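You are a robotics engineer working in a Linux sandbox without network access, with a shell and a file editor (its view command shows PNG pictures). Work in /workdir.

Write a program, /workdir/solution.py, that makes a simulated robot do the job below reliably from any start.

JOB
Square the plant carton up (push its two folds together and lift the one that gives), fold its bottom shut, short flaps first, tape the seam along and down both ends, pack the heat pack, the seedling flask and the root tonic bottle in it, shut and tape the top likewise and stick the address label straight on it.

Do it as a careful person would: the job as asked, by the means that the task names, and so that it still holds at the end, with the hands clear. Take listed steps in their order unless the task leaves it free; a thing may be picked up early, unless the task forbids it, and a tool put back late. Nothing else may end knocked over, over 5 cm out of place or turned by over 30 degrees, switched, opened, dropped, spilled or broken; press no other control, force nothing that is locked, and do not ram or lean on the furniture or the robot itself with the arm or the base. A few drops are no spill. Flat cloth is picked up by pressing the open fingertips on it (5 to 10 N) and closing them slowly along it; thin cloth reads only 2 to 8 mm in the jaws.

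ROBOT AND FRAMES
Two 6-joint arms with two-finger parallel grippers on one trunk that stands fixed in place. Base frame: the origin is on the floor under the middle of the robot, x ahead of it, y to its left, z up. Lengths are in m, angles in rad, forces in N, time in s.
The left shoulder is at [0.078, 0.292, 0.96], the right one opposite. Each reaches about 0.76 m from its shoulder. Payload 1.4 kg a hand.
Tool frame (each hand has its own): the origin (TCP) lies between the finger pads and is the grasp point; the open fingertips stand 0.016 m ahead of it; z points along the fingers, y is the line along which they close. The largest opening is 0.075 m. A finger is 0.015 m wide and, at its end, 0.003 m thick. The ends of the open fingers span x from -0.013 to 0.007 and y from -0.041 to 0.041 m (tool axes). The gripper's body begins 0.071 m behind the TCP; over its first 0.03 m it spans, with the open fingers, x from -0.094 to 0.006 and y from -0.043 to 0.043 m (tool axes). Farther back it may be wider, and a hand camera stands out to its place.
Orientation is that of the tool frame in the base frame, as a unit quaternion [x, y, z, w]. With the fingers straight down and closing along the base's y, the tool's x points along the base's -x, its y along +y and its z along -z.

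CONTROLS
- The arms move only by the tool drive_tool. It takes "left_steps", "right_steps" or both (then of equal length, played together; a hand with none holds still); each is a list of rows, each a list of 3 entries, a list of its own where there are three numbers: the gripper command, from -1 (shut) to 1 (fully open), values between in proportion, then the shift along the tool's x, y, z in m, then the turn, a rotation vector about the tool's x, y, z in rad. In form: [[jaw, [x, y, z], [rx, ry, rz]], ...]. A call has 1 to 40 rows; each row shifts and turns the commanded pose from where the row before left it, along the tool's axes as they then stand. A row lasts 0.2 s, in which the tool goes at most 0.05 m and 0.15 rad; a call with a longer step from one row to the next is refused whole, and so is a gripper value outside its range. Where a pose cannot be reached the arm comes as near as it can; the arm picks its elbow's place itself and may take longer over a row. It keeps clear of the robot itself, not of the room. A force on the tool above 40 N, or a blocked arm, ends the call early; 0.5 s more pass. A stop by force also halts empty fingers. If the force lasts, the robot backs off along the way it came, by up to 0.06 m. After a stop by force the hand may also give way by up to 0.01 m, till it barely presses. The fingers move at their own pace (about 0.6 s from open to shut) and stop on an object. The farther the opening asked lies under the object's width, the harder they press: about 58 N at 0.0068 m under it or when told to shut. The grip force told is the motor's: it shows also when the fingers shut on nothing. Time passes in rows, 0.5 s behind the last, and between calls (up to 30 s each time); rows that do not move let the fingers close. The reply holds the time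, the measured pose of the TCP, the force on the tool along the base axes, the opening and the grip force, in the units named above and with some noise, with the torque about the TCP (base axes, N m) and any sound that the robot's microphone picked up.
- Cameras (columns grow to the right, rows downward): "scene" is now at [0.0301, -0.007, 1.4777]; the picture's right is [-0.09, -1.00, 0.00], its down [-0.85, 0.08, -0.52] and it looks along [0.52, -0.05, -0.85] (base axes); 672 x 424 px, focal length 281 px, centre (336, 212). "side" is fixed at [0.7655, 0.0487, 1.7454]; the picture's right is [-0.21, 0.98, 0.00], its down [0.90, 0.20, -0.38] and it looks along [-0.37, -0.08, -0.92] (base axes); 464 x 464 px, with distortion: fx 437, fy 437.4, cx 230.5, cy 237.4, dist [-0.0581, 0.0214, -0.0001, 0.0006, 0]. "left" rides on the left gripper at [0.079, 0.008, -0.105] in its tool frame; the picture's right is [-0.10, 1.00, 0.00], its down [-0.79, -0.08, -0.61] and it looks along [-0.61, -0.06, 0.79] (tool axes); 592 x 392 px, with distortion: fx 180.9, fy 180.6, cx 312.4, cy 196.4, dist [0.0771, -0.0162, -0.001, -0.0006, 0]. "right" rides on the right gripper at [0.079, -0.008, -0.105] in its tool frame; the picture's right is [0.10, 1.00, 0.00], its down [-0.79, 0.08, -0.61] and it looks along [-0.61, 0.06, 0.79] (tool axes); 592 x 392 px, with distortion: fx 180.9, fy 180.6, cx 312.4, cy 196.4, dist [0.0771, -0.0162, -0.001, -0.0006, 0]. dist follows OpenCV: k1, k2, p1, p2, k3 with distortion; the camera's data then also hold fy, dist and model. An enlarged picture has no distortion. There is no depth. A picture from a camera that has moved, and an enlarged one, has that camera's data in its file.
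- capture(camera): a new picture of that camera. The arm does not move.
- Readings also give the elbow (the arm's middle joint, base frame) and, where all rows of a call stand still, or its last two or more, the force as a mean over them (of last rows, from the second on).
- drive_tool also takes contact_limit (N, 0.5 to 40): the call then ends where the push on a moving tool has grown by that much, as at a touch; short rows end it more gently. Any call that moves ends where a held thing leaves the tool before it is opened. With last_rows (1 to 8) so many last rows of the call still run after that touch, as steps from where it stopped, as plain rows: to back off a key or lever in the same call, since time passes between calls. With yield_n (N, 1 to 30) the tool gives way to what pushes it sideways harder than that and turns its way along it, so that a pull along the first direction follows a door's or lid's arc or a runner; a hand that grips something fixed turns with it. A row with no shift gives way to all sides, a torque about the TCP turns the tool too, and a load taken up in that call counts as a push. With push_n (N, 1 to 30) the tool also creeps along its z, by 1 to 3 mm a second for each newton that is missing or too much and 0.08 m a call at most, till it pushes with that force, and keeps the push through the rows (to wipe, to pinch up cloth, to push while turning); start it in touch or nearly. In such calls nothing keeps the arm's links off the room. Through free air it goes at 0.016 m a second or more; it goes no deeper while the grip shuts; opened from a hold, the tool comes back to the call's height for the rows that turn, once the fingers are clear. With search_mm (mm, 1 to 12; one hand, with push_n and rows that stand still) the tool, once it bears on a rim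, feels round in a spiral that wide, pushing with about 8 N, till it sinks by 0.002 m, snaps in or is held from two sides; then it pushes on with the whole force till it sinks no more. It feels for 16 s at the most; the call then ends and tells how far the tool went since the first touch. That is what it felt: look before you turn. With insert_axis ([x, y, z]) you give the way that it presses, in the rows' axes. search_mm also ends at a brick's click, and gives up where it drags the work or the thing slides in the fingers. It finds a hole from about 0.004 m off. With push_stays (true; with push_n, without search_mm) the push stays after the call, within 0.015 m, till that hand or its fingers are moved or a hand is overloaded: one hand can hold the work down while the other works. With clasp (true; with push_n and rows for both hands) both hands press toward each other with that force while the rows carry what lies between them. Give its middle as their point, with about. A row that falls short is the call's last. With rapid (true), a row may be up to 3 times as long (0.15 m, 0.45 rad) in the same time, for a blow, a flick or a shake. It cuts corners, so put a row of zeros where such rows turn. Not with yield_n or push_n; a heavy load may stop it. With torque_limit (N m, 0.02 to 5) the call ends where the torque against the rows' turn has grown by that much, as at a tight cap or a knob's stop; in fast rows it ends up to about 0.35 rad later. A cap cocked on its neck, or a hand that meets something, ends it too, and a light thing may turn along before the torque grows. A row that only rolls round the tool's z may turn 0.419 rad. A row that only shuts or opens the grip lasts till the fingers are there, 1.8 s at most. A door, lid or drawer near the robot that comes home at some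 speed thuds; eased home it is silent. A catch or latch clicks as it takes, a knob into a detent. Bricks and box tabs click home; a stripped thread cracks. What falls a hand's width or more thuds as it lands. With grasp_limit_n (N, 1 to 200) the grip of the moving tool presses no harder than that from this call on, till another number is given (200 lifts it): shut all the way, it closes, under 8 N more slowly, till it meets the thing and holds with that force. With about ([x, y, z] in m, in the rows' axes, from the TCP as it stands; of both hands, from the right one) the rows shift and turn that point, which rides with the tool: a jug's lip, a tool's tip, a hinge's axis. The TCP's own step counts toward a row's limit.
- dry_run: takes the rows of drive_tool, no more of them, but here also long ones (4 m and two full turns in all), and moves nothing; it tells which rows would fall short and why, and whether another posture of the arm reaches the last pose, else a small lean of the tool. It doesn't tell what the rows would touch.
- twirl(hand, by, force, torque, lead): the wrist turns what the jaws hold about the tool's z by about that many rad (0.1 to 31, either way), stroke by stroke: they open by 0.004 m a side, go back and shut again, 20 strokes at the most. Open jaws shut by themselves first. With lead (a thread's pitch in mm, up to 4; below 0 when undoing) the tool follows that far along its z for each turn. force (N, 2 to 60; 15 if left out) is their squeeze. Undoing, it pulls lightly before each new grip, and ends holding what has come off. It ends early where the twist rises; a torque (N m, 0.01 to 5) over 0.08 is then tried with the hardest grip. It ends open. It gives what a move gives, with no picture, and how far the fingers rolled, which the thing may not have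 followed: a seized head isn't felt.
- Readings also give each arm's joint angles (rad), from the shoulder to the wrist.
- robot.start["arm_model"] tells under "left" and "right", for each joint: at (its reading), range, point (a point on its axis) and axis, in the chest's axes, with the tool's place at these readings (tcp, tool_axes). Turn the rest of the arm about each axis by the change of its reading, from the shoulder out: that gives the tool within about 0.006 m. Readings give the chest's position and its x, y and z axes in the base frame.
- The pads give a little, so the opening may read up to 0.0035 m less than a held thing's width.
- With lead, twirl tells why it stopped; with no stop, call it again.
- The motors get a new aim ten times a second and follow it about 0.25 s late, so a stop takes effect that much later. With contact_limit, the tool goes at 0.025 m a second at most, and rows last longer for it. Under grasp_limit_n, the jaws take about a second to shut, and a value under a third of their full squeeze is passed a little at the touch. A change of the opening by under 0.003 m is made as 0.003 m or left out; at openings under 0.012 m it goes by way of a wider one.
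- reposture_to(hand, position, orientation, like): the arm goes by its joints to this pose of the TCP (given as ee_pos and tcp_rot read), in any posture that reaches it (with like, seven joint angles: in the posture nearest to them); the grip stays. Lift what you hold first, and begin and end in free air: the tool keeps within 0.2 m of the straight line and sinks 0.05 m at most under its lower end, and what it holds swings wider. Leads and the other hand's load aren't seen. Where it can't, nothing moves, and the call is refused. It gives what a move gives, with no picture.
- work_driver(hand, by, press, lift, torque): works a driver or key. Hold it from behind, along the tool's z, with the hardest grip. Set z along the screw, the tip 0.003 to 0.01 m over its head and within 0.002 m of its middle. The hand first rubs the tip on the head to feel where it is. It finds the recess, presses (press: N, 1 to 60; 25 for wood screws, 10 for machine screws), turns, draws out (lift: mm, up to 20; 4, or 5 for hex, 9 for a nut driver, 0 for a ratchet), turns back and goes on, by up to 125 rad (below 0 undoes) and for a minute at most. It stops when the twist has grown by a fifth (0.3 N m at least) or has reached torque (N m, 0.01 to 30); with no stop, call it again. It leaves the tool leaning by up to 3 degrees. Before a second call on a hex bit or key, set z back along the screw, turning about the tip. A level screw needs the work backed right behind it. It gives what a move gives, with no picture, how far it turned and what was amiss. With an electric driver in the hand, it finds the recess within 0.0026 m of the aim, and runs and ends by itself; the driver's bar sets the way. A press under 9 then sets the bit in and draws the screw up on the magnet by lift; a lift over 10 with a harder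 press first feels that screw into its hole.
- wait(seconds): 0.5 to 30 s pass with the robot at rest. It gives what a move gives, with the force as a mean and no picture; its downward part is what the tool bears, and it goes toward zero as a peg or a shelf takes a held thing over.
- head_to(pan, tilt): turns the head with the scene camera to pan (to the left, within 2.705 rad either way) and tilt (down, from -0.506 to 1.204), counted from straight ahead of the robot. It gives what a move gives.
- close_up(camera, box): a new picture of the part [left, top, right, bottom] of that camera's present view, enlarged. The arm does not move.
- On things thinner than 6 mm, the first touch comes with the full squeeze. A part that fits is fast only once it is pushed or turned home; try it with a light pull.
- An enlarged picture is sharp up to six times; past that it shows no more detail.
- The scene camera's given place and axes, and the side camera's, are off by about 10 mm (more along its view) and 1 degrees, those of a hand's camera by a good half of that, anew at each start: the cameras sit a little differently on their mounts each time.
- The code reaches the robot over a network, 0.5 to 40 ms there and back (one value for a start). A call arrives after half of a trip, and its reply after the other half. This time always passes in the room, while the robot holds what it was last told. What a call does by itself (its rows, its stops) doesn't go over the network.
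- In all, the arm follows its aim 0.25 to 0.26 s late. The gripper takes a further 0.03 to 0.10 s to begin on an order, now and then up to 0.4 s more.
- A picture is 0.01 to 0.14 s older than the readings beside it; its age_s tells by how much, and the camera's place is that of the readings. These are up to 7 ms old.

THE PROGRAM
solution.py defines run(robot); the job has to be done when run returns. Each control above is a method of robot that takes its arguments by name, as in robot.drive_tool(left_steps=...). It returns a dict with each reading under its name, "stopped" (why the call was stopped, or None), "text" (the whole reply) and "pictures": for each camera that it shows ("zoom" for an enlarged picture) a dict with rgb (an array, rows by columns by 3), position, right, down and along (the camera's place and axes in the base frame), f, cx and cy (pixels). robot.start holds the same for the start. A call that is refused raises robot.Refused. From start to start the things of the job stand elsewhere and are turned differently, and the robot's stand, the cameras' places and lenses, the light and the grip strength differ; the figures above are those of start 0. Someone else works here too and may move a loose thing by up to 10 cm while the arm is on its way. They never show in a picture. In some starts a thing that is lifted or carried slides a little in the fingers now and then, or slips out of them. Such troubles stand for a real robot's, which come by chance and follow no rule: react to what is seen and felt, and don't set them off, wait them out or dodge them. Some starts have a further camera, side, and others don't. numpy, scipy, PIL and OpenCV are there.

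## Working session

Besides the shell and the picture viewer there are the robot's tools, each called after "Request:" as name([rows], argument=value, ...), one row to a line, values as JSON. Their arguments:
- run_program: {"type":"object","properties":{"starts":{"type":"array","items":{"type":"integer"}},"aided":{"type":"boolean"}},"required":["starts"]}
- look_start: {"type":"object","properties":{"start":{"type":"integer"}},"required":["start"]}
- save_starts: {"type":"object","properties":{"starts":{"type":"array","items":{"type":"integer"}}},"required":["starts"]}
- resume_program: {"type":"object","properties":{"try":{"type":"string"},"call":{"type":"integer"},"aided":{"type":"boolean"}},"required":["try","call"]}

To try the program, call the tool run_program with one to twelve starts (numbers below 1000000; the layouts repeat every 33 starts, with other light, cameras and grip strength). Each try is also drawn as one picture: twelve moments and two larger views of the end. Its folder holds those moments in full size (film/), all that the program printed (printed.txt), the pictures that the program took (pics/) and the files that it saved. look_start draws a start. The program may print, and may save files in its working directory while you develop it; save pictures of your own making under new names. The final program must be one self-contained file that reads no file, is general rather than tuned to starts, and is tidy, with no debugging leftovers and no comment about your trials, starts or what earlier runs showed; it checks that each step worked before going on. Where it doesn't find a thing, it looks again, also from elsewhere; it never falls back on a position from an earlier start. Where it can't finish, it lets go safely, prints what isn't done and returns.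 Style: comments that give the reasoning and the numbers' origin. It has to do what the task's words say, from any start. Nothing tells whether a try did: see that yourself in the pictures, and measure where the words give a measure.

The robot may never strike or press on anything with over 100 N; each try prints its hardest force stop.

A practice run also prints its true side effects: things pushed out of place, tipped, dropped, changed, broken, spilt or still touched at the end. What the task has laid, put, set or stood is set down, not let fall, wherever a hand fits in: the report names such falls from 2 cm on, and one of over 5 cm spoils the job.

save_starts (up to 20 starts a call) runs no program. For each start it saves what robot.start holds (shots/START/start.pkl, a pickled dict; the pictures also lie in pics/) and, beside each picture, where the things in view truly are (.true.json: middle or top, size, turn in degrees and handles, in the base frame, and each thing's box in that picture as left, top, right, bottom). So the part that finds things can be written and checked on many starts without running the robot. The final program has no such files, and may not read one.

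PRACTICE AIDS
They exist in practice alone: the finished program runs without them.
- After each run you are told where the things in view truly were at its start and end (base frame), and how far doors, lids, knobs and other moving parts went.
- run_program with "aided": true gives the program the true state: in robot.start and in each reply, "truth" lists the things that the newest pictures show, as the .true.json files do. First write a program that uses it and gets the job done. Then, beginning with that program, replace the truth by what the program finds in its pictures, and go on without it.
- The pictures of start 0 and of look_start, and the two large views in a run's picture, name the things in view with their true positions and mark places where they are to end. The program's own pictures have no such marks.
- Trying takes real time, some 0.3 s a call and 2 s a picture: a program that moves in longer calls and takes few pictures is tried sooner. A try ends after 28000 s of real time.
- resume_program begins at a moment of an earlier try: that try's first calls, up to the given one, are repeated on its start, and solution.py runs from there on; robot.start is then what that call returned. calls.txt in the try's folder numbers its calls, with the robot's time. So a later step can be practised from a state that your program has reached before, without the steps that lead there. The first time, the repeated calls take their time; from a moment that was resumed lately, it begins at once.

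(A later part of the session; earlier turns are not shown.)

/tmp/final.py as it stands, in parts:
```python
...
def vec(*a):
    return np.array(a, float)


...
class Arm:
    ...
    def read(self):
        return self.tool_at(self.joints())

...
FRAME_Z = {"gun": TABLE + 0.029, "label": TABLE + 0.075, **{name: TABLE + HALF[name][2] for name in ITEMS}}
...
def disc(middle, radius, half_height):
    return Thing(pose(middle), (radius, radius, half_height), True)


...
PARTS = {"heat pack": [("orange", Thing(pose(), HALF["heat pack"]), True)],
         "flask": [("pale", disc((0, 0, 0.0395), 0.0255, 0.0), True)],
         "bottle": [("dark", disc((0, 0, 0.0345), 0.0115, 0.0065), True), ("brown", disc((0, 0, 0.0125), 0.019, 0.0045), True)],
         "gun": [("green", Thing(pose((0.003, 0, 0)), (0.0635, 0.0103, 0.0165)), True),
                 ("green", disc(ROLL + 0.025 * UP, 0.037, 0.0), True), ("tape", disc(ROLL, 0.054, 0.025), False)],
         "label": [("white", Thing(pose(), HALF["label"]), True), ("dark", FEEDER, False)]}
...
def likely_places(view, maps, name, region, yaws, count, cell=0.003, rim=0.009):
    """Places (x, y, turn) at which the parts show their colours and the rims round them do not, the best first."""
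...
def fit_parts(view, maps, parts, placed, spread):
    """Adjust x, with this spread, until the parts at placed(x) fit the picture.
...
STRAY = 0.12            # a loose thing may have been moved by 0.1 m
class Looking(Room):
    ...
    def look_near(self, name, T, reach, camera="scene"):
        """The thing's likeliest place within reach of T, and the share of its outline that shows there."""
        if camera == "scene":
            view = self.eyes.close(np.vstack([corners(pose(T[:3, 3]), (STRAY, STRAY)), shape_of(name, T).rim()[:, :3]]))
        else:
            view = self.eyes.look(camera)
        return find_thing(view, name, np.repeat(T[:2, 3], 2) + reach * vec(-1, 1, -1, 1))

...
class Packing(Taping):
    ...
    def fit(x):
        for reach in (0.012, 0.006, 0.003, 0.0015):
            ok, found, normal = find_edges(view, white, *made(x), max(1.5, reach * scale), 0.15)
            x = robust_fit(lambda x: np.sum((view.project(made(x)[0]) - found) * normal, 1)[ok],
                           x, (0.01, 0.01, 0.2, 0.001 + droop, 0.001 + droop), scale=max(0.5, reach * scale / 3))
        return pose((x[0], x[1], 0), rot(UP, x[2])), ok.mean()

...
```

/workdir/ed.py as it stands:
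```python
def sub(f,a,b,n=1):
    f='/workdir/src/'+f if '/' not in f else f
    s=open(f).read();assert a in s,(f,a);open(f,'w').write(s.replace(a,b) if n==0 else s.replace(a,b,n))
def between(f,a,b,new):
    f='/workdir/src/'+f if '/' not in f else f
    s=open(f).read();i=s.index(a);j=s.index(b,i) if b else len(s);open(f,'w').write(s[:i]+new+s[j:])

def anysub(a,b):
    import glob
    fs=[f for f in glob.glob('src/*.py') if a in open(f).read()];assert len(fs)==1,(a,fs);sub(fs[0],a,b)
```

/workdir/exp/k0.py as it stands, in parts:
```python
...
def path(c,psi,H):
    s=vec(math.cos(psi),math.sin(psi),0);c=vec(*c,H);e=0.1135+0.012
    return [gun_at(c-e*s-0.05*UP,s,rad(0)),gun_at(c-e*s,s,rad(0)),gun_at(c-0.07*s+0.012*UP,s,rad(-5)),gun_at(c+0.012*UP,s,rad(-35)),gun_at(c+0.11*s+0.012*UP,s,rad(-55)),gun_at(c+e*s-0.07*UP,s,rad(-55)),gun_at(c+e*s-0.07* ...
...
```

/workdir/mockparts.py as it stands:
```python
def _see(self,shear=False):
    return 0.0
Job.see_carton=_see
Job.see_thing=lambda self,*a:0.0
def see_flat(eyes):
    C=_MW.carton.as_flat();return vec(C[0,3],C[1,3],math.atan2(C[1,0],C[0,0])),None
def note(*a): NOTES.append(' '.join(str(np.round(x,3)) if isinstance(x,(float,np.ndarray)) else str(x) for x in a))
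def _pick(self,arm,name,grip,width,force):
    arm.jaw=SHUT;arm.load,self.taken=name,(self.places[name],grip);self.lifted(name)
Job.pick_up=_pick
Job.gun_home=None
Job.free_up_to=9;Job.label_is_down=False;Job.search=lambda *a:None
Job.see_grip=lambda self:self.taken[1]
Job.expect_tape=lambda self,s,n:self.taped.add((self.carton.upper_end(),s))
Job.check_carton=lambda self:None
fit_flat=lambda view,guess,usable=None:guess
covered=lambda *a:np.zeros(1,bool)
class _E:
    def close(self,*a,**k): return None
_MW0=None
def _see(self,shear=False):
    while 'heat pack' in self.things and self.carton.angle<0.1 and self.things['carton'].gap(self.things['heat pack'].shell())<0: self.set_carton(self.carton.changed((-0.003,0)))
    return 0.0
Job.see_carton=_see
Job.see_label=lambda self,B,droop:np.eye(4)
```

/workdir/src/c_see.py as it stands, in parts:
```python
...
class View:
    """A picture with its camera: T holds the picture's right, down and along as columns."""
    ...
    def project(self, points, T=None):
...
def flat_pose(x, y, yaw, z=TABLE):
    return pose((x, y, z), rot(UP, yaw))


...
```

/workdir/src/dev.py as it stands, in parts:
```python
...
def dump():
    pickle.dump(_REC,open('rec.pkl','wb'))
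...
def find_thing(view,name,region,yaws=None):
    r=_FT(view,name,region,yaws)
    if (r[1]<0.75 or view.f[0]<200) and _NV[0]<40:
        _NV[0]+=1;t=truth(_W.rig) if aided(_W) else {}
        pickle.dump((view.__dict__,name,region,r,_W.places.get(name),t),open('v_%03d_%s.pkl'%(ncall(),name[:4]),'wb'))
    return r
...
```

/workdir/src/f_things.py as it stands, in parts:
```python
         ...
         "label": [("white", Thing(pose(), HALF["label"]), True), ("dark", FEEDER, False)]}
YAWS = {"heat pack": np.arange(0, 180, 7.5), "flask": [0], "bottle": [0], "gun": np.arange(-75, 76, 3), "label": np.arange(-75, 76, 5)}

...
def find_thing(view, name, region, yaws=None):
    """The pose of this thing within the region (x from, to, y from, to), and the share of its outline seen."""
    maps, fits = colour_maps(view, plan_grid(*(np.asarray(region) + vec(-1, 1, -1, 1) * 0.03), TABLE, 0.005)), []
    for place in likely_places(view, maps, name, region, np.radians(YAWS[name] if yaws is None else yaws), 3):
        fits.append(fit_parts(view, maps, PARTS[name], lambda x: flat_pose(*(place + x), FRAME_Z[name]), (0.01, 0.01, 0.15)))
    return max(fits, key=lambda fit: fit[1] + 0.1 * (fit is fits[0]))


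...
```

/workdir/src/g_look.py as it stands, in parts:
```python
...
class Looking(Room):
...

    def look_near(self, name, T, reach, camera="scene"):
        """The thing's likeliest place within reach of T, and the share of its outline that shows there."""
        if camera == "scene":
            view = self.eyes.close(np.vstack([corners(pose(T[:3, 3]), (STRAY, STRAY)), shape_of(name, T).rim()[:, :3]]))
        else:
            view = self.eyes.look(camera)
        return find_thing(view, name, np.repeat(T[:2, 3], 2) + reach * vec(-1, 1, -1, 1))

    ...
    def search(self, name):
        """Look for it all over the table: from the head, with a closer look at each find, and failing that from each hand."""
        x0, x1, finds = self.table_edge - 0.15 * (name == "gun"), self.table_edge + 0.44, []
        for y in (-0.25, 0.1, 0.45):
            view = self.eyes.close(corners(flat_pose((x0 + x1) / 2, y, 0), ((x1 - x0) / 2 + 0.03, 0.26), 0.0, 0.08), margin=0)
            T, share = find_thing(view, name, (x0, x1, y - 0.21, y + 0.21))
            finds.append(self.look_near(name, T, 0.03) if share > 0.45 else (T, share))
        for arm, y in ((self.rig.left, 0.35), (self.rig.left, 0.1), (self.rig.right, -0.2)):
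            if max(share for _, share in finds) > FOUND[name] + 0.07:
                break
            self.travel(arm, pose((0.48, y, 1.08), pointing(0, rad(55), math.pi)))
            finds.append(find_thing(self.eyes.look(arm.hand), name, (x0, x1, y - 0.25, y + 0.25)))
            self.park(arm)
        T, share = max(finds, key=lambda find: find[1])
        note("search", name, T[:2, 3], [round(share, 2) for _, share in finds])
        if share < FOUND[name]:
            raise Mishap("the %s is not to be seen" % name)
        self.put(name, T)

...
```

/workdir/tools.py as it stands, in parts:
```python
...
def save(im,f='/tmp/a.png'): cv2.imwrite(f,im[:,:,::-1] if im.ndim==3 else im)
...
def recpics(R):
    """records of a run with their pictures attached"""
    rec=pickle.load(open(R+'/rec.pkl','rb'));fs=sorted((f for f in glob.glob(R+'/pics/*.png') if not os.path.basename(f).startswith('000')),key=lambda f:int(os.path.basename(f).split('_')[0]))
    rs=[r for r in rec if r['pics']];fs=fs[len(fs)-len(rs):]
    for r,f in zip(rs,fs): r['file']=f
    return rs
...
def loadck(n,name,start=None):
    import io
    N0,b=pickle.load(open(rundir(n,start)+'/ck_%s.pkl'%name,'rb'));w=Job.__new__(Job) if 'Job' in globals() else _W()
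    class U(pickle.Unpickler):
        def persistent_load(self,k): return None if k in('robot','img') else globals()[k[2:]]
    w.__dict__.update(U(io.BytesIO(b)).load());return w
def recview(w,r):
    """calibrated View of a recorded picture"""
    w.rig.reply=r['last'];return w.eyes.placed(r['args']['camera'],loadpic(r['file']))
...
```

```bash
cd /workdir; cat tools.py | head -40; cat > /tmp/t1.py <<'EOF'
exec(open('tools.py').read())
import pickle,glob
for f in sorted(glob.glob('runs/112_start151/v_*labe*'))+sorted(glob.glob('runs/112_start145/v_*flas*')):
    v,name,region,r,pl,t=pickle.load(open(f,'rb'))
    print(f[-22:],np.round(region,2),r[0][:2,3].round(3),round(r[1],2),v['rgb'].shape,v['f'].round())
EOF
python3 /tmp/t1.py
```

```text
import json,glob,pickle,os,sys
TOLD=0.03
for _f in ("/tmp/a.png","/tmp/b.png"):
    if os.path.exists(_f): os.remove(_f)
for f in sorted(glob.glob('/workdir/src/[a-d]_*.py'))+sorted(glob.glob('/workdir/src/[e-y]_*.py')): exec(compile(open(f).read(),f,'exec'))
np.set_printoptions(precision=4,suppress=True,linewidth=170)
def lastrun(k=1): return sorted(glob.glob('/workdir/runs/*'),key=lambda s:int(s.split('/')[-1].split('_')[0]))[-k]
def rundir(n): return glob.glob('/workdir/runs/%03d_*'%n)[0]
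def loadpic(f):
    d=json.load(open(f[:-4]+'.json')); d['rgb']=cv2.imread(f)[:,:,::-1].copy(); return d
def save(im,f='/tmp/a.png'): cv2.imwrite(f,im[:,:,::-1] if im.ndim==3 else im)
def ortho(v,x0,x1,y0,y1,z,res=0.0005,grid=0.05):
    xs=np.arange(x1,x0,-res);ys=np.arange(y1,y0,-res)
    P=np.stack(np.broadcast_arrays(xs[:,None],ys[None,:],z),-1)
    im=v.sample(v.rgb,P)
    if grid:
        for x in np.arange(math.ceil(x0/grid)*grid,x1,grid):
            r=int(round((x1-x)/res));cv2.line(im,(0,r),(im.shape[1],r),(0,255,255),1) if 0 else im.__setitem__((slice(r,r+1),slice(None,None,6)),(0,255,255));cv2.putText(im,'%.2f'%x,(0,r-2),0,0.4,(255,255,0),1)
        for y in np.arange(math.ceil(y0/grid)*grid,y1,grid):
            c=int(round((y1-y)/res));im[::6,c:c+1]=(0,255,255);cv2.putText(im,'%.2f'%y,(c+2,12),0,0.4,(255,255,0),1)
    return im
def note(*a): print(*a)
def rundir(n,start=None): return glob.glob('/workdir/runs/%03d_start%s'%(n,'*' if start is None else start))[0]
def recpics(R):
    """records of a run with their pictures attached"""
    rec=pickle.load(open(R+'/rec.pkl','rb'));fs=sorted((f for f in glob.glob(R+'/pics/*.png') if not os.path.basename(f).startswith('000')),key=lambda f:int(os.path.basename(f).split('_')[0]))
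    rs=[r for r in rec if r['pics']];fs=fs[len(fs)-len(rs):]
    for r,f in zip(rs,fs): r['file']=f
    return rs
def mpose(r,h): return pose(r['last'][h+'_ee_pos'],Rotation.from_quat(r['last'][h+'_tcp_rot']).as_matrix())
def truth0(start):
    th={}
    for f in glob.glob(f'/workdir/shots/{start}/pics/*.true.json'):
        for t in json.load(open(f))['things']: th[t['name']]=t
    return th
def true_flat(start):
    t=truth0(start)['plant carton inside'];yaw=rad(t['yaw']+90)
    return vec(*apply(flat_pose(*t['top'][:2],yaw),(0.0495,-0.075,0))[:2],yaw)

class _W: pass
tart151/v_068_labe.pkl [ 0.54  0.6  -0.34 -0.28] [ 0.547 -0.286] 0.0 (424, 672, 3) [1337. 1337.]
tart151/v_069_labe.pkl [ 0.3   0.74 -0.11  0.31] [0.747 0.203] 0.41 (424, 672, 3) [726. 726.]
tart151/v_070_labe.pkl [0.3  0.74 0.24 0.66] [0.573 0.625] 0.37 (424, 672, 3) [761. 761.]
tart151/v_072_labe.pkl [0.3  0.74 0.1  0.6 ] [0.742 0.227] 0.57 (392, 592, 3) [181. 181.]
tart151/v_075_labe.pkl [ 0.3   0.74 -0.15  0.35] [0.745 0.203] 0.53 (392, 592, 3) [181. 181.]
tart151/v_078_labe.pkl [ 0.3   0.74 -0.45  0.05] [ 0.572 -0.315] 0.79 (392, 592, 3) [181. 181.]
tart145/v_052_flas.pkl [ 0.34  0.78 -0.46 -0.04] [ 0.488 -0.313] 0.72 (424, 672, 3) [730. 730.]
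tart145/v_053_flas.pkl [ 0.46  0.52 -0.34 -0.28] [ 0.488 -0.315] 0.57 (424, 672, 3) [1225. 1225.]
tart145/v_056_flas.pkl [0.34 0.78 0.24 0.66] [0.608 0.537] 0.6 (424, 672, 3) [784. 784.]
tart145/v_057_flas.pkl [0.58 0.64 0.51 0.57] [0.607 0.538] 0.22 (424, 672, 3) [1501. 1501.]
tart145/v_059_flas.pkl [0.34 0.78 0.1  0.6 ] [0.612 0.549] 0.68 (392, 592, 3) [181. 181.]
tart145/v_062_flas.pkl [ 0.34  0.78 -0.15  0.35] [ 0.782 -0.119] 0.57 (392, 592, 3) [181. 181.]
tart145/v_065_flas.pkl [ 0.34  0.78 -0.45  0.05] [0.671 0.033] 0.55 (392, 592, 3) [181. 181.]
```

```bash
cd /workdir; grep -n "FOUND\|^SEEN\|STRAY" src/*.py | cut -c1-220 | head; grep -ah "search flask" runs/1*/log.txt | sed 's/np.float64//g' | cut -c1-100 | sort -u | head -30; ls runs/112_start145/pics | tail -22 | grep png | tr '\n' ' '
```

```text
src/g_look.py:5:SEEN = 0.6              # the share of a thing's outline that must show
src/g_look.py:6:FOUND = {**dict.fromkeys(PARTS, SEEN), "flask": 0.8, "label": 0.8}      # at a new place: the white leaflet passes for these by 0.7
src/g_look.py:7:STRAY = 0.12            # a loose thing may have been moved by 0.1 m
src/g_look.py:50:            view = self.eyes.close(np.vstack([corners(pose(T[:3, 3]), (STRAY, STRAY)), shape_of(name, T).rim()[:, :3]]))
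src/g_look.py:58:        T, share = self.look_near(name, old, STRAY, camera)
src/g_look.py:61:        if share < (SEEN if moved < 0.02 else FOUND[name]):
src/g_look.py:76:            if max(share for _, share in finds) > FOUND[name] + 0.07:
src/g_look.py:83:        if share < FOUND[name]:
[57] search flask [0.3128 0.2209] [(0.6), (1.0), (0.25)]
[57] search flask [0.3406 0.3166] [(0.65), (1.0), (1.0)]
[57] search flask [0.3748 0.3981] [(0.68), (0.65), (0.95)]
[57] search flask [0.5531 0.2062] [(0.52), (0.95), (0.28)]
[58] search flask [0.3292 0.2714] [(0.62), (1.0), (1.0)]
[58] search flask [0.3614 0.2192] [(0.7), (1.0), (0.35)]
[58] search flask [0.3813 0.2928] [(0.7), (1.0), (1.0)]
[58] search flask [0.4059 0.2471] [(0.62), (1.0), (1.0)]
[58] search flask [0.6392 0.081 ] [(0.75), (0.92), (0.32)]
[66] search flask [0.4059 0.2117] [(0.57), (0.78), (0.22), (0.68), (0.57), (0.55)]
060_zoom.png 061_zoom.png 062_zoom.png 063_zoom.png 064_zoom.png 065_zoom.png 066_zoom.png 067_zoom.png 069_left.png 073_left.png 077_right.png 
```

```bash
cd /workdir; ls runs/112_start145/pics | grep png | tr '\n' ' '; cd runs/112_start145/pics; ../../../mont 2 640 $PWD/06[2-5]_zoom.png
```

```text
000_left.png 000_right.png 000_scene.png 000_side.png 004_scene.png 005_zoom.png 007_left.png 010_left.png 012_left.png 015_left.png 018_left.png 020_left.png 022_left.png 025_left.png 027_left.png 032_right.png 034_right.png 036_right.png 039_right.png 041_right.png 044_right.png 046_right.png 048_right.png 051_right.png 053_scene.png 054_zoom.png 055_scene.png 056_zoom.png 057_scene.png 058_zoom.png 059_zoom.png 060_zoom.png 061_zoom.png 062_zoom.png 063_zoom.png 064_zoom.png 065_zoom.png 066_zoom.png 067_zoom.png 069_left.png 073_left.png 077_right.png 
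```

View /tmp/a.png

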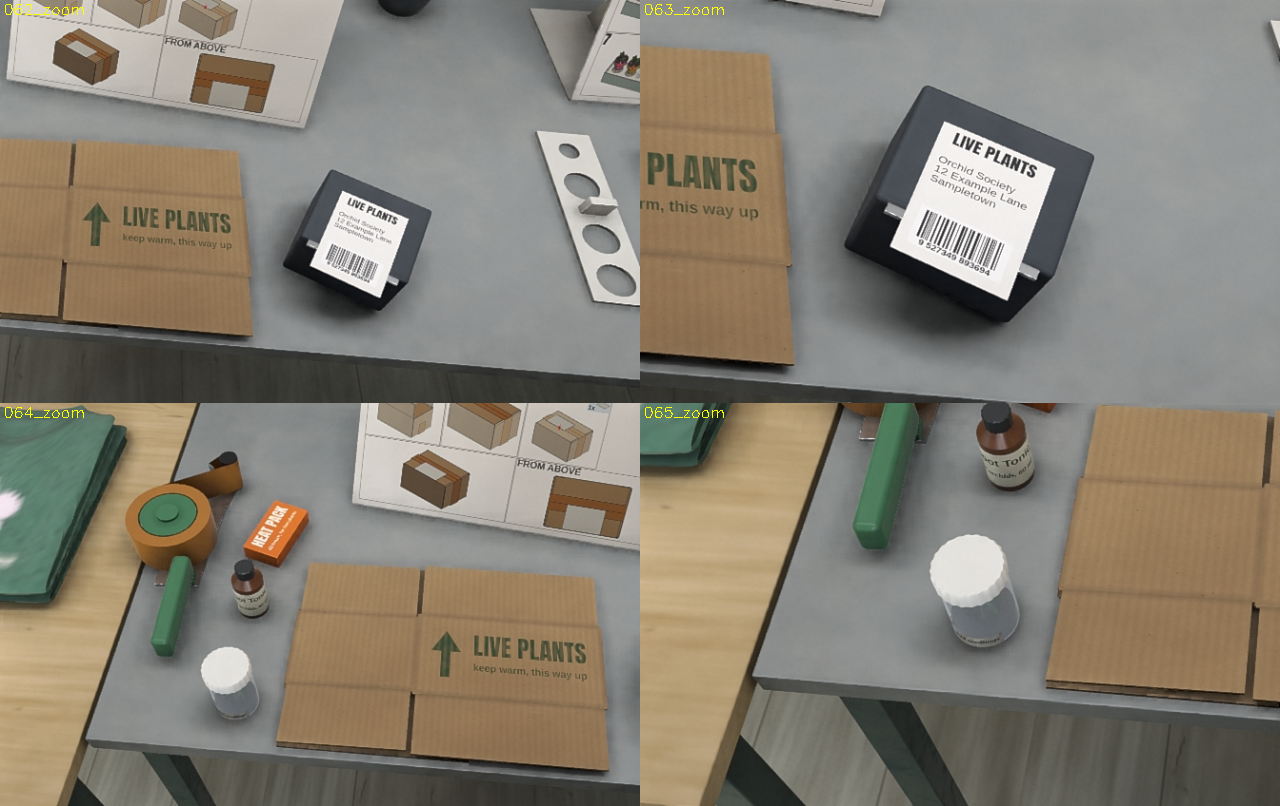

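```bash
cd /workdir; sed -n 40,80p tools.py
```

```text
class _W: pass
def loadck(n,name,start=None):
    import io
    N0,b=pickle.load(open(rundir(n,start)+'/ck_%s.pkl'%name,'rb'));w=Job.__new__(Job) if 'Job' in globals() else _W()
    class U(pickle.Unpickler):
        def persistent_load(self,k): return None if k in('robot','img') else globals()[k[2:]]
    w.__dict__.update(U(io.BytesIO(b)).load());return w
def recview(w,r):
    """calibrated View of a recorded picture"""
    w.rig.reply=r['last'];return w.eyes.placed(r['args']['camera'],loadpic(r['file']))
def planeview(v,M,a0,a1,b0,b1,z,res=0.00025,grid=0.01,lab=2):
    a=np.arange(a0,a1,res);b=np.arange(b0,b1,res)
    P=np.stack(np.broadcast_arrays(a[None,:],b[:,None],z),-1)
    im=v.sample(v.rgb,apply(M,P));k=int(round(grid/res))
    for i in range(0,len(a),k):
        im[::4,i]=(0,255,255)
        if i%(k*lab)==0: cv2.putText(im,'%d'%round(a[i]*1000),(i,10),0,0.35,(255,255,0))
    for i in range(0,len(b),k):
        im[i,::4]=(0,255,255)
        if i%(k*lab)==0: cv2.putText(im,'%d'%round(b[i]*1000),(0,i),0,0.35,(255,255,0))
    return im
def things0(start):
    t=truth0(start);out={}
    for k in ('heat pack','seedling flask','root tonic bottle','label feeder','address label','green tape gun'):
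        if k in t: out[k]=Thing(flat_pose(*t[k]['centre'][:2],rad(t[k]['yaw']),t[k]['centre'][2]),np.array(t[k]['size'])/2,k[0] in 'sr')
    return out
def job0(start):
    w=Job.__new__(Job);names={'heat pack':'heat pack','seedling flask':'flask','root tonic bottle':'bottle','label feeder':'feeder','address label':'label','green tape gun':'gun'}
    w.things={names[k]:t for k,t in things0(start).items()}
    l=w.things['label'];w.things['feeder']=Thing(pose(l.T[:3,3]*(1,1,0)+(0,0,0.7775),l.T[:3,:3])@pose((0,0.026,0)),(0.06,0.059,0.0375))
    return w
def offline(n,name,start=None):
    w=loadck(n,name,start);return w,w.rig.left,w.rig.right

import traceback
WARN={};NOTES=[]
def _warn(kind,v):
    fn=[f for f in traceback.extract_stack() if '/src/' in f.filename and '/b_rig' not in f.filename and '/g_job' not in f.filename]
    k=(fn[-1].name+':%d'%fn[-1].lineno if fn else '?',kind);WARN[k]=min(WARN.get(k,9),v)
def _setreply(rig):
    for a in rig.arms:
```

```bash
cd /workdir; cat > /tmp/t2.py <<'EOF'
exec(open('tools.py').read())
import random
random.seed(1)
data=[]
for R in sorted(glob.glob('runs/1*_start*')):
    n=int(R[5:8]);s=int(R.split('start')[1])
    if not os.path.exists(R+'/ck_0.pkl'): continue
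    try:
        w=loadck(n,'0',s);rs=recpics(R);rec=pickle.load(open(R+'/rec.pkl','rb'))
    except Exception as e: print(R,e);continue
    tru={};last={}
    for r in rec:
        for t in r['r'].get('truth',[]): last[t['name']]=t
        tru[r['n']]=(dict(last),[t['name'] for t in r['r'].get('truth',[])])
    log=open(R+'/log.txt').read()
    ns=[int(m) for m in re.findall(r'\[(\d+)\] see flask',log)]
    L=[r for r in rs if r['n'] in ns]
    random.shuffle(L);h=[r for r in L if r['args']['camera']!='scene'][:3];L=[r for r in L if r['args']['camera']=='scene'][:4]+h
    for r in L:
        try: v=recview(w,r)
        except Exception as e: continue
        data.append((R,r['n'],r['args']['camera'],v,np.array(tru[r['n']][0]['seedling flask']['centre'])))
pickle.dump([(a,b,c,v.__dict__,p) for a,b,c,v,p in data],open('/tmp/flask.pkl','wb'));print(len(data))
EOF
python3 /tmp/t2.py
cat > /tmp/t3.py <<'EOF'
exec(open('tools.py').read())
D=pickle.load(open('/tmp/flask.pkl','rb'))
out=[]
for R,n,cam,d,p in D:
    v=View.__new__(View);v.__dict__.update(d);row=[]
    for h in (0,0.006):
        PARTS['flask']=[("pale", disc((0, 0, 0.0395-h), 0.0255, h), True)]
        T,s=find_thing(v,'flask',np.repeat(p[:2],2)+0.12*vec(-1,1,-1,1))
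        row+=[s,*(T[:2,3]-p[:2])*1000]
    out.append(row)
    if min(row[0],row[3])<0.85: print(R[5:],n,cam,np.round(row,2))
out=np.array(out);print(len(out),np.percentile(out[:,0],[5,10,25,50]),np.percentile(out[:,3],[5,10,25,50]),np.percentile(out[:,[0,3]].max(1),[5,10,25,50]))
EOF
python3 /tmp/t3.py | tail -45
```

```text
94
101_start68 552 scene [ 1.    0.62 11.17  0.72  1.02 10.98]
101_start68 337 scene [ 1.    0.57 11.15  0.72  1.07 10.94]
101_start68 126 left [  0.38  33.88 -62.64   0.46  38.9  -65.84]
101_start69 92 left [ 0.68 -8.65 -0.52  0.78 -1.98 -1.71]
101_start69 94 left [ 0.57 -8.8   0.24  0.8  -1.21 -1.68]
101_start71 343 scene [ 1.    7.04 -7.04  0.76  6.41 -7.86]
101_start71 461 scene [ 1.    7.07 -7.06  0.76  6.3  -7.8 ]
101_start71 173 scene [ 1.    7.06 -7.05  0.78  6.43 -7.9 ]
101_start71 303 scene [ 1.    7.08 -7.05  0.74  6.32 -7.79]
101_start71 121 left [   0.28  107.69 -118.96    0.39   94.95  -51.54]
101_start72 144 scene [ 0.82  0.92 -8.85  0.87  0.17 -9.47]
101_start72 250 scene [ 0.8   0.94 -8.94  0.87  0.29 -9.64]
101_start72 117 left [   0.48   84.45 -121.64    0.37   99.93 -126.99]
101_start72 120 left [ 0.75 -6.32 -5.91  1.   -1.99 -5.65]
101_start73 100 left [0.7  2.52 5.15 0.87 2.93 4.96]
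101_start74 115 scene [ 1.   -6.66  1.27  0.78 -7.33  0.73]
101_start74 55 scene [ 1.   -6.65  1.27  0.78 -7.27  0.7 ]
101_start74 90 scene [ 1.   -6.68  1.32  0.83 -7.39  0.99]
101_start76 414 scene [ 1.   -9.24  0.62  0.8  -9.2  -0.07]
101_start76 434 scene [ 1.   -9.24  0.66  0.8  -9.21 -0.02]
101_start76 578 scene [ 1.   -9.22  0.62  0.74 -9.19  0.03]
101_start76 481 scene [ 1.   -9.18  0.61  0.8  -9.16  0.01]
101_start76 152 left [ 0.95 -7.4  -1.39  0.78 -7.75 -1.06]
101_start76 149 left [  0.32  19.97 113.07   0.15 -24.83 113.19]
101_start77 327 scene [ 0.8  -6.06  4.05  0.91 -6.67  3.25]
101_start77 263 scene [ 0.8  -6.08  4.06  0.91 -6.68  3.31]
101_start77 495 scene [ 0.78 -6.08  4.04  0.91 -6.68  3.28]
101_start77 101 left [  0.22   3.19 -13.68   0.35  -9.04   5.7 ]
108_start105 116 scene [   0. -120. -120.    0. -120. -120.]
108_start105 55 scene [   0. -120. -120.    0. -120. -120.]
108_start105 90 scene [   0. -120. -120.    0. -120. -120.]
108_start105 140 scene [   0. -120. -120.    0. -120. -120.]
108_start99 513 scene [  1.   -14.82   2.77   0.65 -15.22   2.25]
108_start99 469 scene [  1.   -14.85   2.65   0.61  -9.62   9.67]
108_start99 116 scene [  1.   -14.86   2.84   0.63 -15.23   2.32]
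108_start99 289 scene [  1.   -14.85   2.7    0.63 -15.27   2.19]
108_start99 94 left [  0.48  68.47 -46.95   0.5   82.83 -50.2 ]
108_start99 517 left [  0.78 -13.67   5.43   0.78 -12.25   5.15]
108_start99 97 left [  1.   -10.93   4.98   0.76 -11.36   5.17]
112_start146 102 left [ 0.8  -5.74  0.48  1.   -6.53  0.76]
112_start147 136 left [ 0.92 -1.33 -1.61  0.78 -1.9  -1.14]
112_start155 126 left [ 0.68 -9.41  4.76  0.74 -9.93  4.7 ]
112_start156 151 left [  0.4   95.64 -91.05   0.39  95.13 -94.41]
112_start156 148 left [ 0.45 -2.76  6.    0.41 -2.53  6.18]
94 [0.2575 0.4325 0.8    0.975 ] [0.2793 0.4261 0.7391 0.8696] [0.3398 0.4621 0.8913 1.    ]
```

```bash
cd /workdir; cat > /tmp/t4.py <<'EOF'
exec(open('tools.py').read())
D=pickle.load(open('/tmp/flask.pkl','rb'));ims=[]
for R,n,cam,d,p in D:
    if cam!='scene' and '112_' in R:
        v=View.__new__(View);v.__dict__.update(d);u=v.project(p+(0,0,0.04)).astype(int)
        im=np.pad(v.rgb,((80,80),(80,80),(0,0)))[u[1]+10:u[1]+150,u[0]+10:u[0]+150];im=cv2.resize(im,(280,280),interpolation=cv2.INTER_CUBIC)
        cv2.putText(im,'%s %d'%(R[-3:],n),(3,14),0,0.5,(255,255,0));ims.append(im)
ims+=[ims[0]*0]*(-len(ims)%4)
save(np.vstack([np.hstack(ims[i:i+4]) for i in range(0,len(ims),4)]))
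EOF
python3 /tmp/t4.py; grep -a "flask" runs/112_start156/log.txt | grep -av "^   I" | cut -c1-120 | sed -n 1,12p
```

```text
[58] search flask [0.6392 0.081 ] [np.float64(0.75), np.float64(0.92), np.float64(0.32)]
[97] see flask scene [0.6395 0.0808] -1.4740404296789777 share 0.95 moved 0.0003
[123] see flask scene [0.6392 0.081 ] -4.302486705412205 share 0.93 moved 0.0003
[142] see flask scene [0.639  0.0811] -1.9052969231243557 share 0.90 moved 0.0002
[145] fetch flask 0.008438625658802844
[145] spot flask [0.452 0.399] 0.010357034737708586
[148] see flask left [0.6423 0.083 ] -0.9427027019447234 share 0.47 moved 0.0038
[149] see flask scene [0.6388 0.0812] 2.6008944973364723 share 0.53 moved 0.0003
[151] see flask left [ 0.7409 -0.0144] 1.3719558220366053 share 0.40 moved 0.1396
[153] see flask scene [0.6389 0.081 ] 4.667433277460367 share 0.90 moved 0.0002
[165] pick flask 0.0514 0.053
[183] see flask scene [0.4597 0.3931] 0.41901277720970165 share 0.85 moved 0.0097Traceback (most recent call last):
  File "/tmp/t4.py", line 6, in <module>
    im=np.pad(v.rgb,((80,80),(80,80),(0,0)))[u[1]+10:u[1]+150,u[0]+10:u[0]+150];im=cv2.resize(im,(280,280),interpolation=cv2.INTER_CUBIC)
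                                                                                   ~~~~~~~~~~^^^^^^^^^^^^^^^^^^^^^^^^^^^^^^^^^^^^^^^^^^^^
cv2.error: OpenCV(4.12.0) /io/opencv/modules/imgproc/src/resize.cpp:4208: error: (-215:Assertion failed) !ssize.empty() in function 'resize'
```

View /tmp/a.png

```text
The path /tmp/a.png does not exist. Please provide a valid path.
```

```bash
cd /workdir; cat > /tmp/t4.py <<'EOF'
exec(open('tools.py').read())
D=pickle.load(open('/tmp/flask.pkl','rb'));ims=[]
for R,n,cam,d,p in D:
    if cam!='scene' and ('112_start156' in R or '112_start155' in R):
        v=View.__new__(View);v.__dict__.update(d);u=v.project(p+(0,0,0.04)).astype(int);print(R,n,u,v.T[:3,3],p)
        im=v.rgb.copy();cv2.circle(im,tuple(map(int,u)),3,(255,0,0),1)
        cv2.putText(im,'%s %d'%(R[-3:],n),(3,14),0,0.5,(255,255,0));ims.append(im)
ims+=[ims[0]*0]*(-len(ims)%2)
save(np.vstack([np.hstack(ims[i:i+2]) for i in range(0,len(ims),2)]))
EOF
python3 /tmp/t4.py
```

```text
runs/112_start155 126 [303  91] [0.2543 0.2282 1.0362] [0.372 0.216 0.779]
runs/112_start156 573 [301 111] [0.378  0.4014 1.0774] [0.464 0.388 0.779]
runs/112_start156 151 [ 270 -149] [0.5192 0.1531 1.0504] [0.645 0.077 0.779]
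runs/112_start156 148 [296  35] [0.5206 0.1524 0.9832] [0.645 0.077 0.779]
```

View /tmp/a.png

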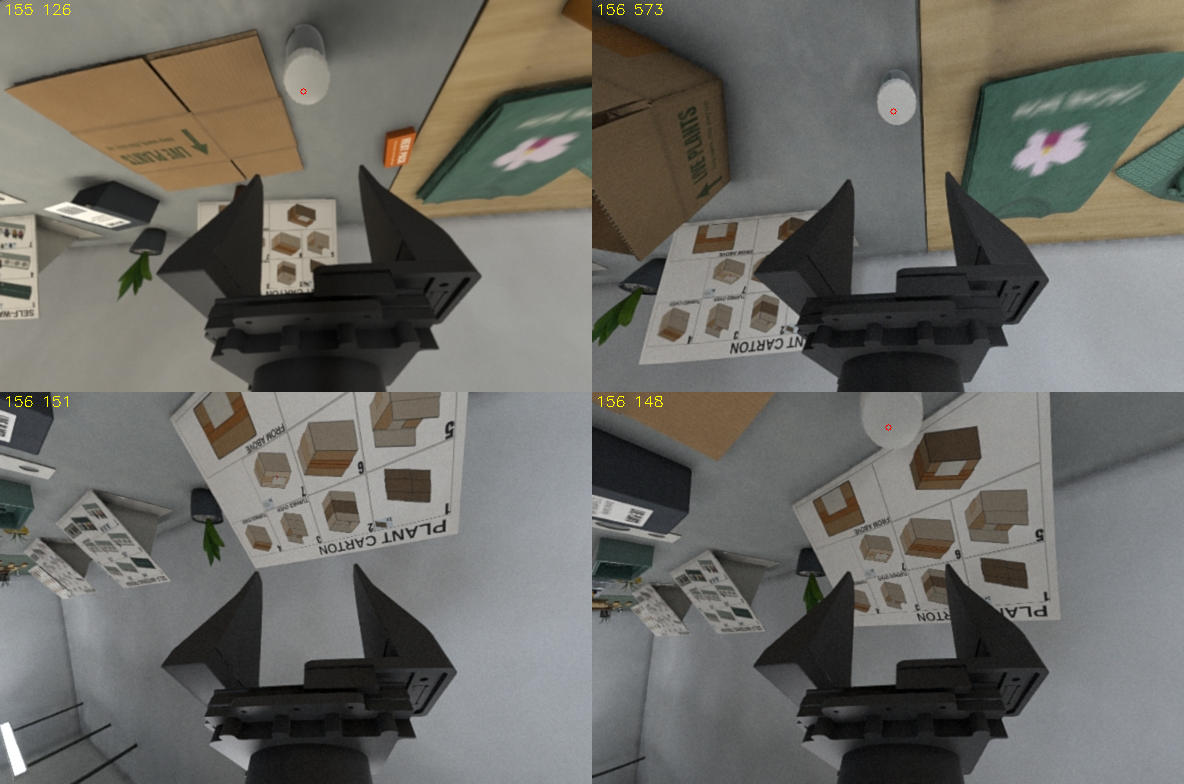

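```bash
cd /workdir; python3 - <<'EOF'
exec(open('ed.py').read())
anysub('''YAWS = {"heat pack"''','''WHOLE_LID = [("pale", disc((0, 0, 0.0335), 0.0255, 0.006), True)]       # in some lights the side of the flask's lid is as bright as its top
YAWS = {"heat pack"''')
anysub('''    for place in likely_places(view, maps, name, region, np.radians(YAWS[name] if yaws is None else yaws), 3):
        fits.append(fit_parts(view, maps, PARTS[name], lambda x: flat_pose(*(place + x), FRAME_Z[name]), (0.01, 0.01, 0.15)))
''','''    for place in likely_places(view, maps, name, region, np.radians(YAWS[name] if yaws is None else yaws), 3):
        fits.append(max((fit_parts(view, maps, parts, lambda x: flat_pose(*(place + x), FRAME_Z[name]), (0.01, 0.01, 0.15))
                         for parts in [PARTS[name]] + [WHOLE_LID] * (name == "flask")), key=lambda fit: fit[1]))
''')
anysub('''    def look_near(self, name, T, reach, camera="scene"):
        """The thing's likeliest place within reach of T, and''','''    def look_near(self, name, T, camera="scene"):
        """The thing's likeliest place near T, and''')
anysub('''np.repeat(T[:2, 3], 2) + reach * vec(-1, 1, -1, 1))''','''np.repeat(T[:2, 3], 2) + STRAY * vec(-1, 1, -1, 1))''')
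anysub('self.look_near(name, old, STRAY, camera)','self.look_near(name, old, camera)')
anysub('self.look_near(name, T, 0.03)','self.look_near(name, T)')
anysub('[round(share, 2) for _, share in finds]','[round(float(share), 2) for _, share in finds]')
EOF
./dg 112 147 150 | head -40; ./dg 112 155 150 | head -50
```

```text
start147: 
   S1  !! call 170 drive_tool row 4 (left hand): the held thing left the too | [170] MISHAP row 4 (left hand): the held thing left the tool; the comm 
   S12  !! call 601 drive_tool row 18 (left hand): the held thing left the to

start155: 
   S2 [229] MISHAP the fingertips did not get into the carton
   S9  !! call 517 drive_tool row 5 (left hand): the held thing left the too | [518] MISHAP the flap has slipped from the jaws | [538] MISHAP the cart
```

```bash
cd /workdir; cat dg; grep -an "=====\|MISHAP\|!!\|bottle" runs/112_start147/log.txt | grep -av "   I " | cut -c1-170 | sed -n 1,40p
```

```text
#!/bin/bash
# ./dg RUN : digest of mishaps per start
for d in /workdir/runs/$(printf %03d $1)_start${2:-*}; do
echo -n "$(basename $d | cut -d_ -f2): "
grep -E "=====|MISHAP|Failed|Error|!!" $d/log.txt | grep -v "raise" | awk '/=====/{s=$2;next} {sub(/<run_path>\./,""); gsub(/stopped in /,""); gsub(/  +/," "); x=substr($0,1,70); y=x; gsub(/\[[0-9]+\]|call [0-9]+/,"",y); if(y==last){n++; printf "+"} else {if(s!=ls) printf "\n   S%s ",s; else printf " | "; printf "%s",x}; last=y; ls=s}' | cut -c1-${3:-420}
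echo; done
5:[63] search bottle [0.5293 0.2565] [np.float64(0.22), np.float64(0.91), np.float64(0.91)]
11:===== 0 lay the tape gun ready cpu 15
18:[106] see bottle scene [0.5295 0.2566] 1.877434738087866 share 0.90 moved 0.0002
23:===== 1 make room cpu 17
31:[132] see bottle scene [0.529  0.2563] 4.826479408842022 share 0.91 moved 0.0006
39:[155] see bottle scene [0.529  0.2563] 4.626865486948769 share 0.91 moved 0.0000
43:[158] fetch bottle 0.0085
44:[158] spot bottle [0.464 0.399] 0.015
45:[161] see bottle left [0.5285 0.2583] -1.3921012499592367 share 0.89 moved 0.0020
46:[169] pick bottle 0.0365 0.038
47:  !! call 170 drive_tool stopped in row 4 (left hand): the held thing left the tool; the commanded pose is now the measured one []
48:[170] MISHAP stopped in row 4 (left hand): the held thing left the tool; the commanded pose is now the measured one
51:[179] MISHAP the bottle has slipped from the jaws
58:[192] see bottle scene [0.4761 0.2446] -3.2480816747187005 share 0.90 moved 0.0465
60:[192] fetch bottle 0.0085
61:[192] spot bottle [0.464 0.399] 0.015
62:[194] see bottle left [0.4744 0.2468] -7.916717610680448 share 0.89 moved 0.0028
63:[198] pick bottle 0.0367 0.038
68:[214] see bottle scene [0.4638 0.3932] -10.882123767967029 share 0.85 moved 0.0058
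73:[219] see bottle scene [0.4634 0.3931] -9.749914324398931 share 0.85 moved 0.0004
77:===== 2 square the carton up cpu 25
109:[300] see bottle scene [0.4634 0.3931] -10.312796791136028 share 0.85 moved 0.0000
113:===== 3 stand it bottom up cpu 33
124:[320] see bottle scene [0.4634 0.393 ] -10.2188791056631 share 0.85 moved 0.0000
128:===== 4 fold the bottom's short flaps in cpu 35
134:[340] see bottle scene [0.4635 0.393 ] -10.259882325832473 share 0.85 moved 0.0000
138:===== 5 crease the bottom's far flap cpu 37
151:[363] see bottle scene [0.4634 0.3931] -10.152864218870103 share 0.85 moved 0.0000
155:===== 6 crease the bottom's near flap cpu 39
168:[384] see bottle scene [0.4634 0.393 ] -10.08148279407954 share 0.85 moved 0.0000
172:===== 7 shut and tape the bottom cpu 41
225:[485] see bottle scene [0.4634 0.393 ] -9.827137270983176 share 0.85 moved 0.0000
229:===== 8 tip it on end cpu 53
238:[505] see bottle scene [0.4635 0.393 ] -9.720164831431493 share 0.85 moved 0.0000
242:===== 9 stand it upright cpu 56
251:[522] see bottle scene [0.4635 0.393 ] -10.19266592654498 share 0.85 moved 0.0000
255:===== 10 pack the heat pack cpu 58
261:[552] see bottle scene [0.464  0.3933] -6.314069193651866 share 0.91 moved 0.0006
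265:===== 11 pack the flask cpu 59
270:[576] see bottle scene [0.464  0.3933] -8.15405259348224 share 0.91 moved 0.0000
```

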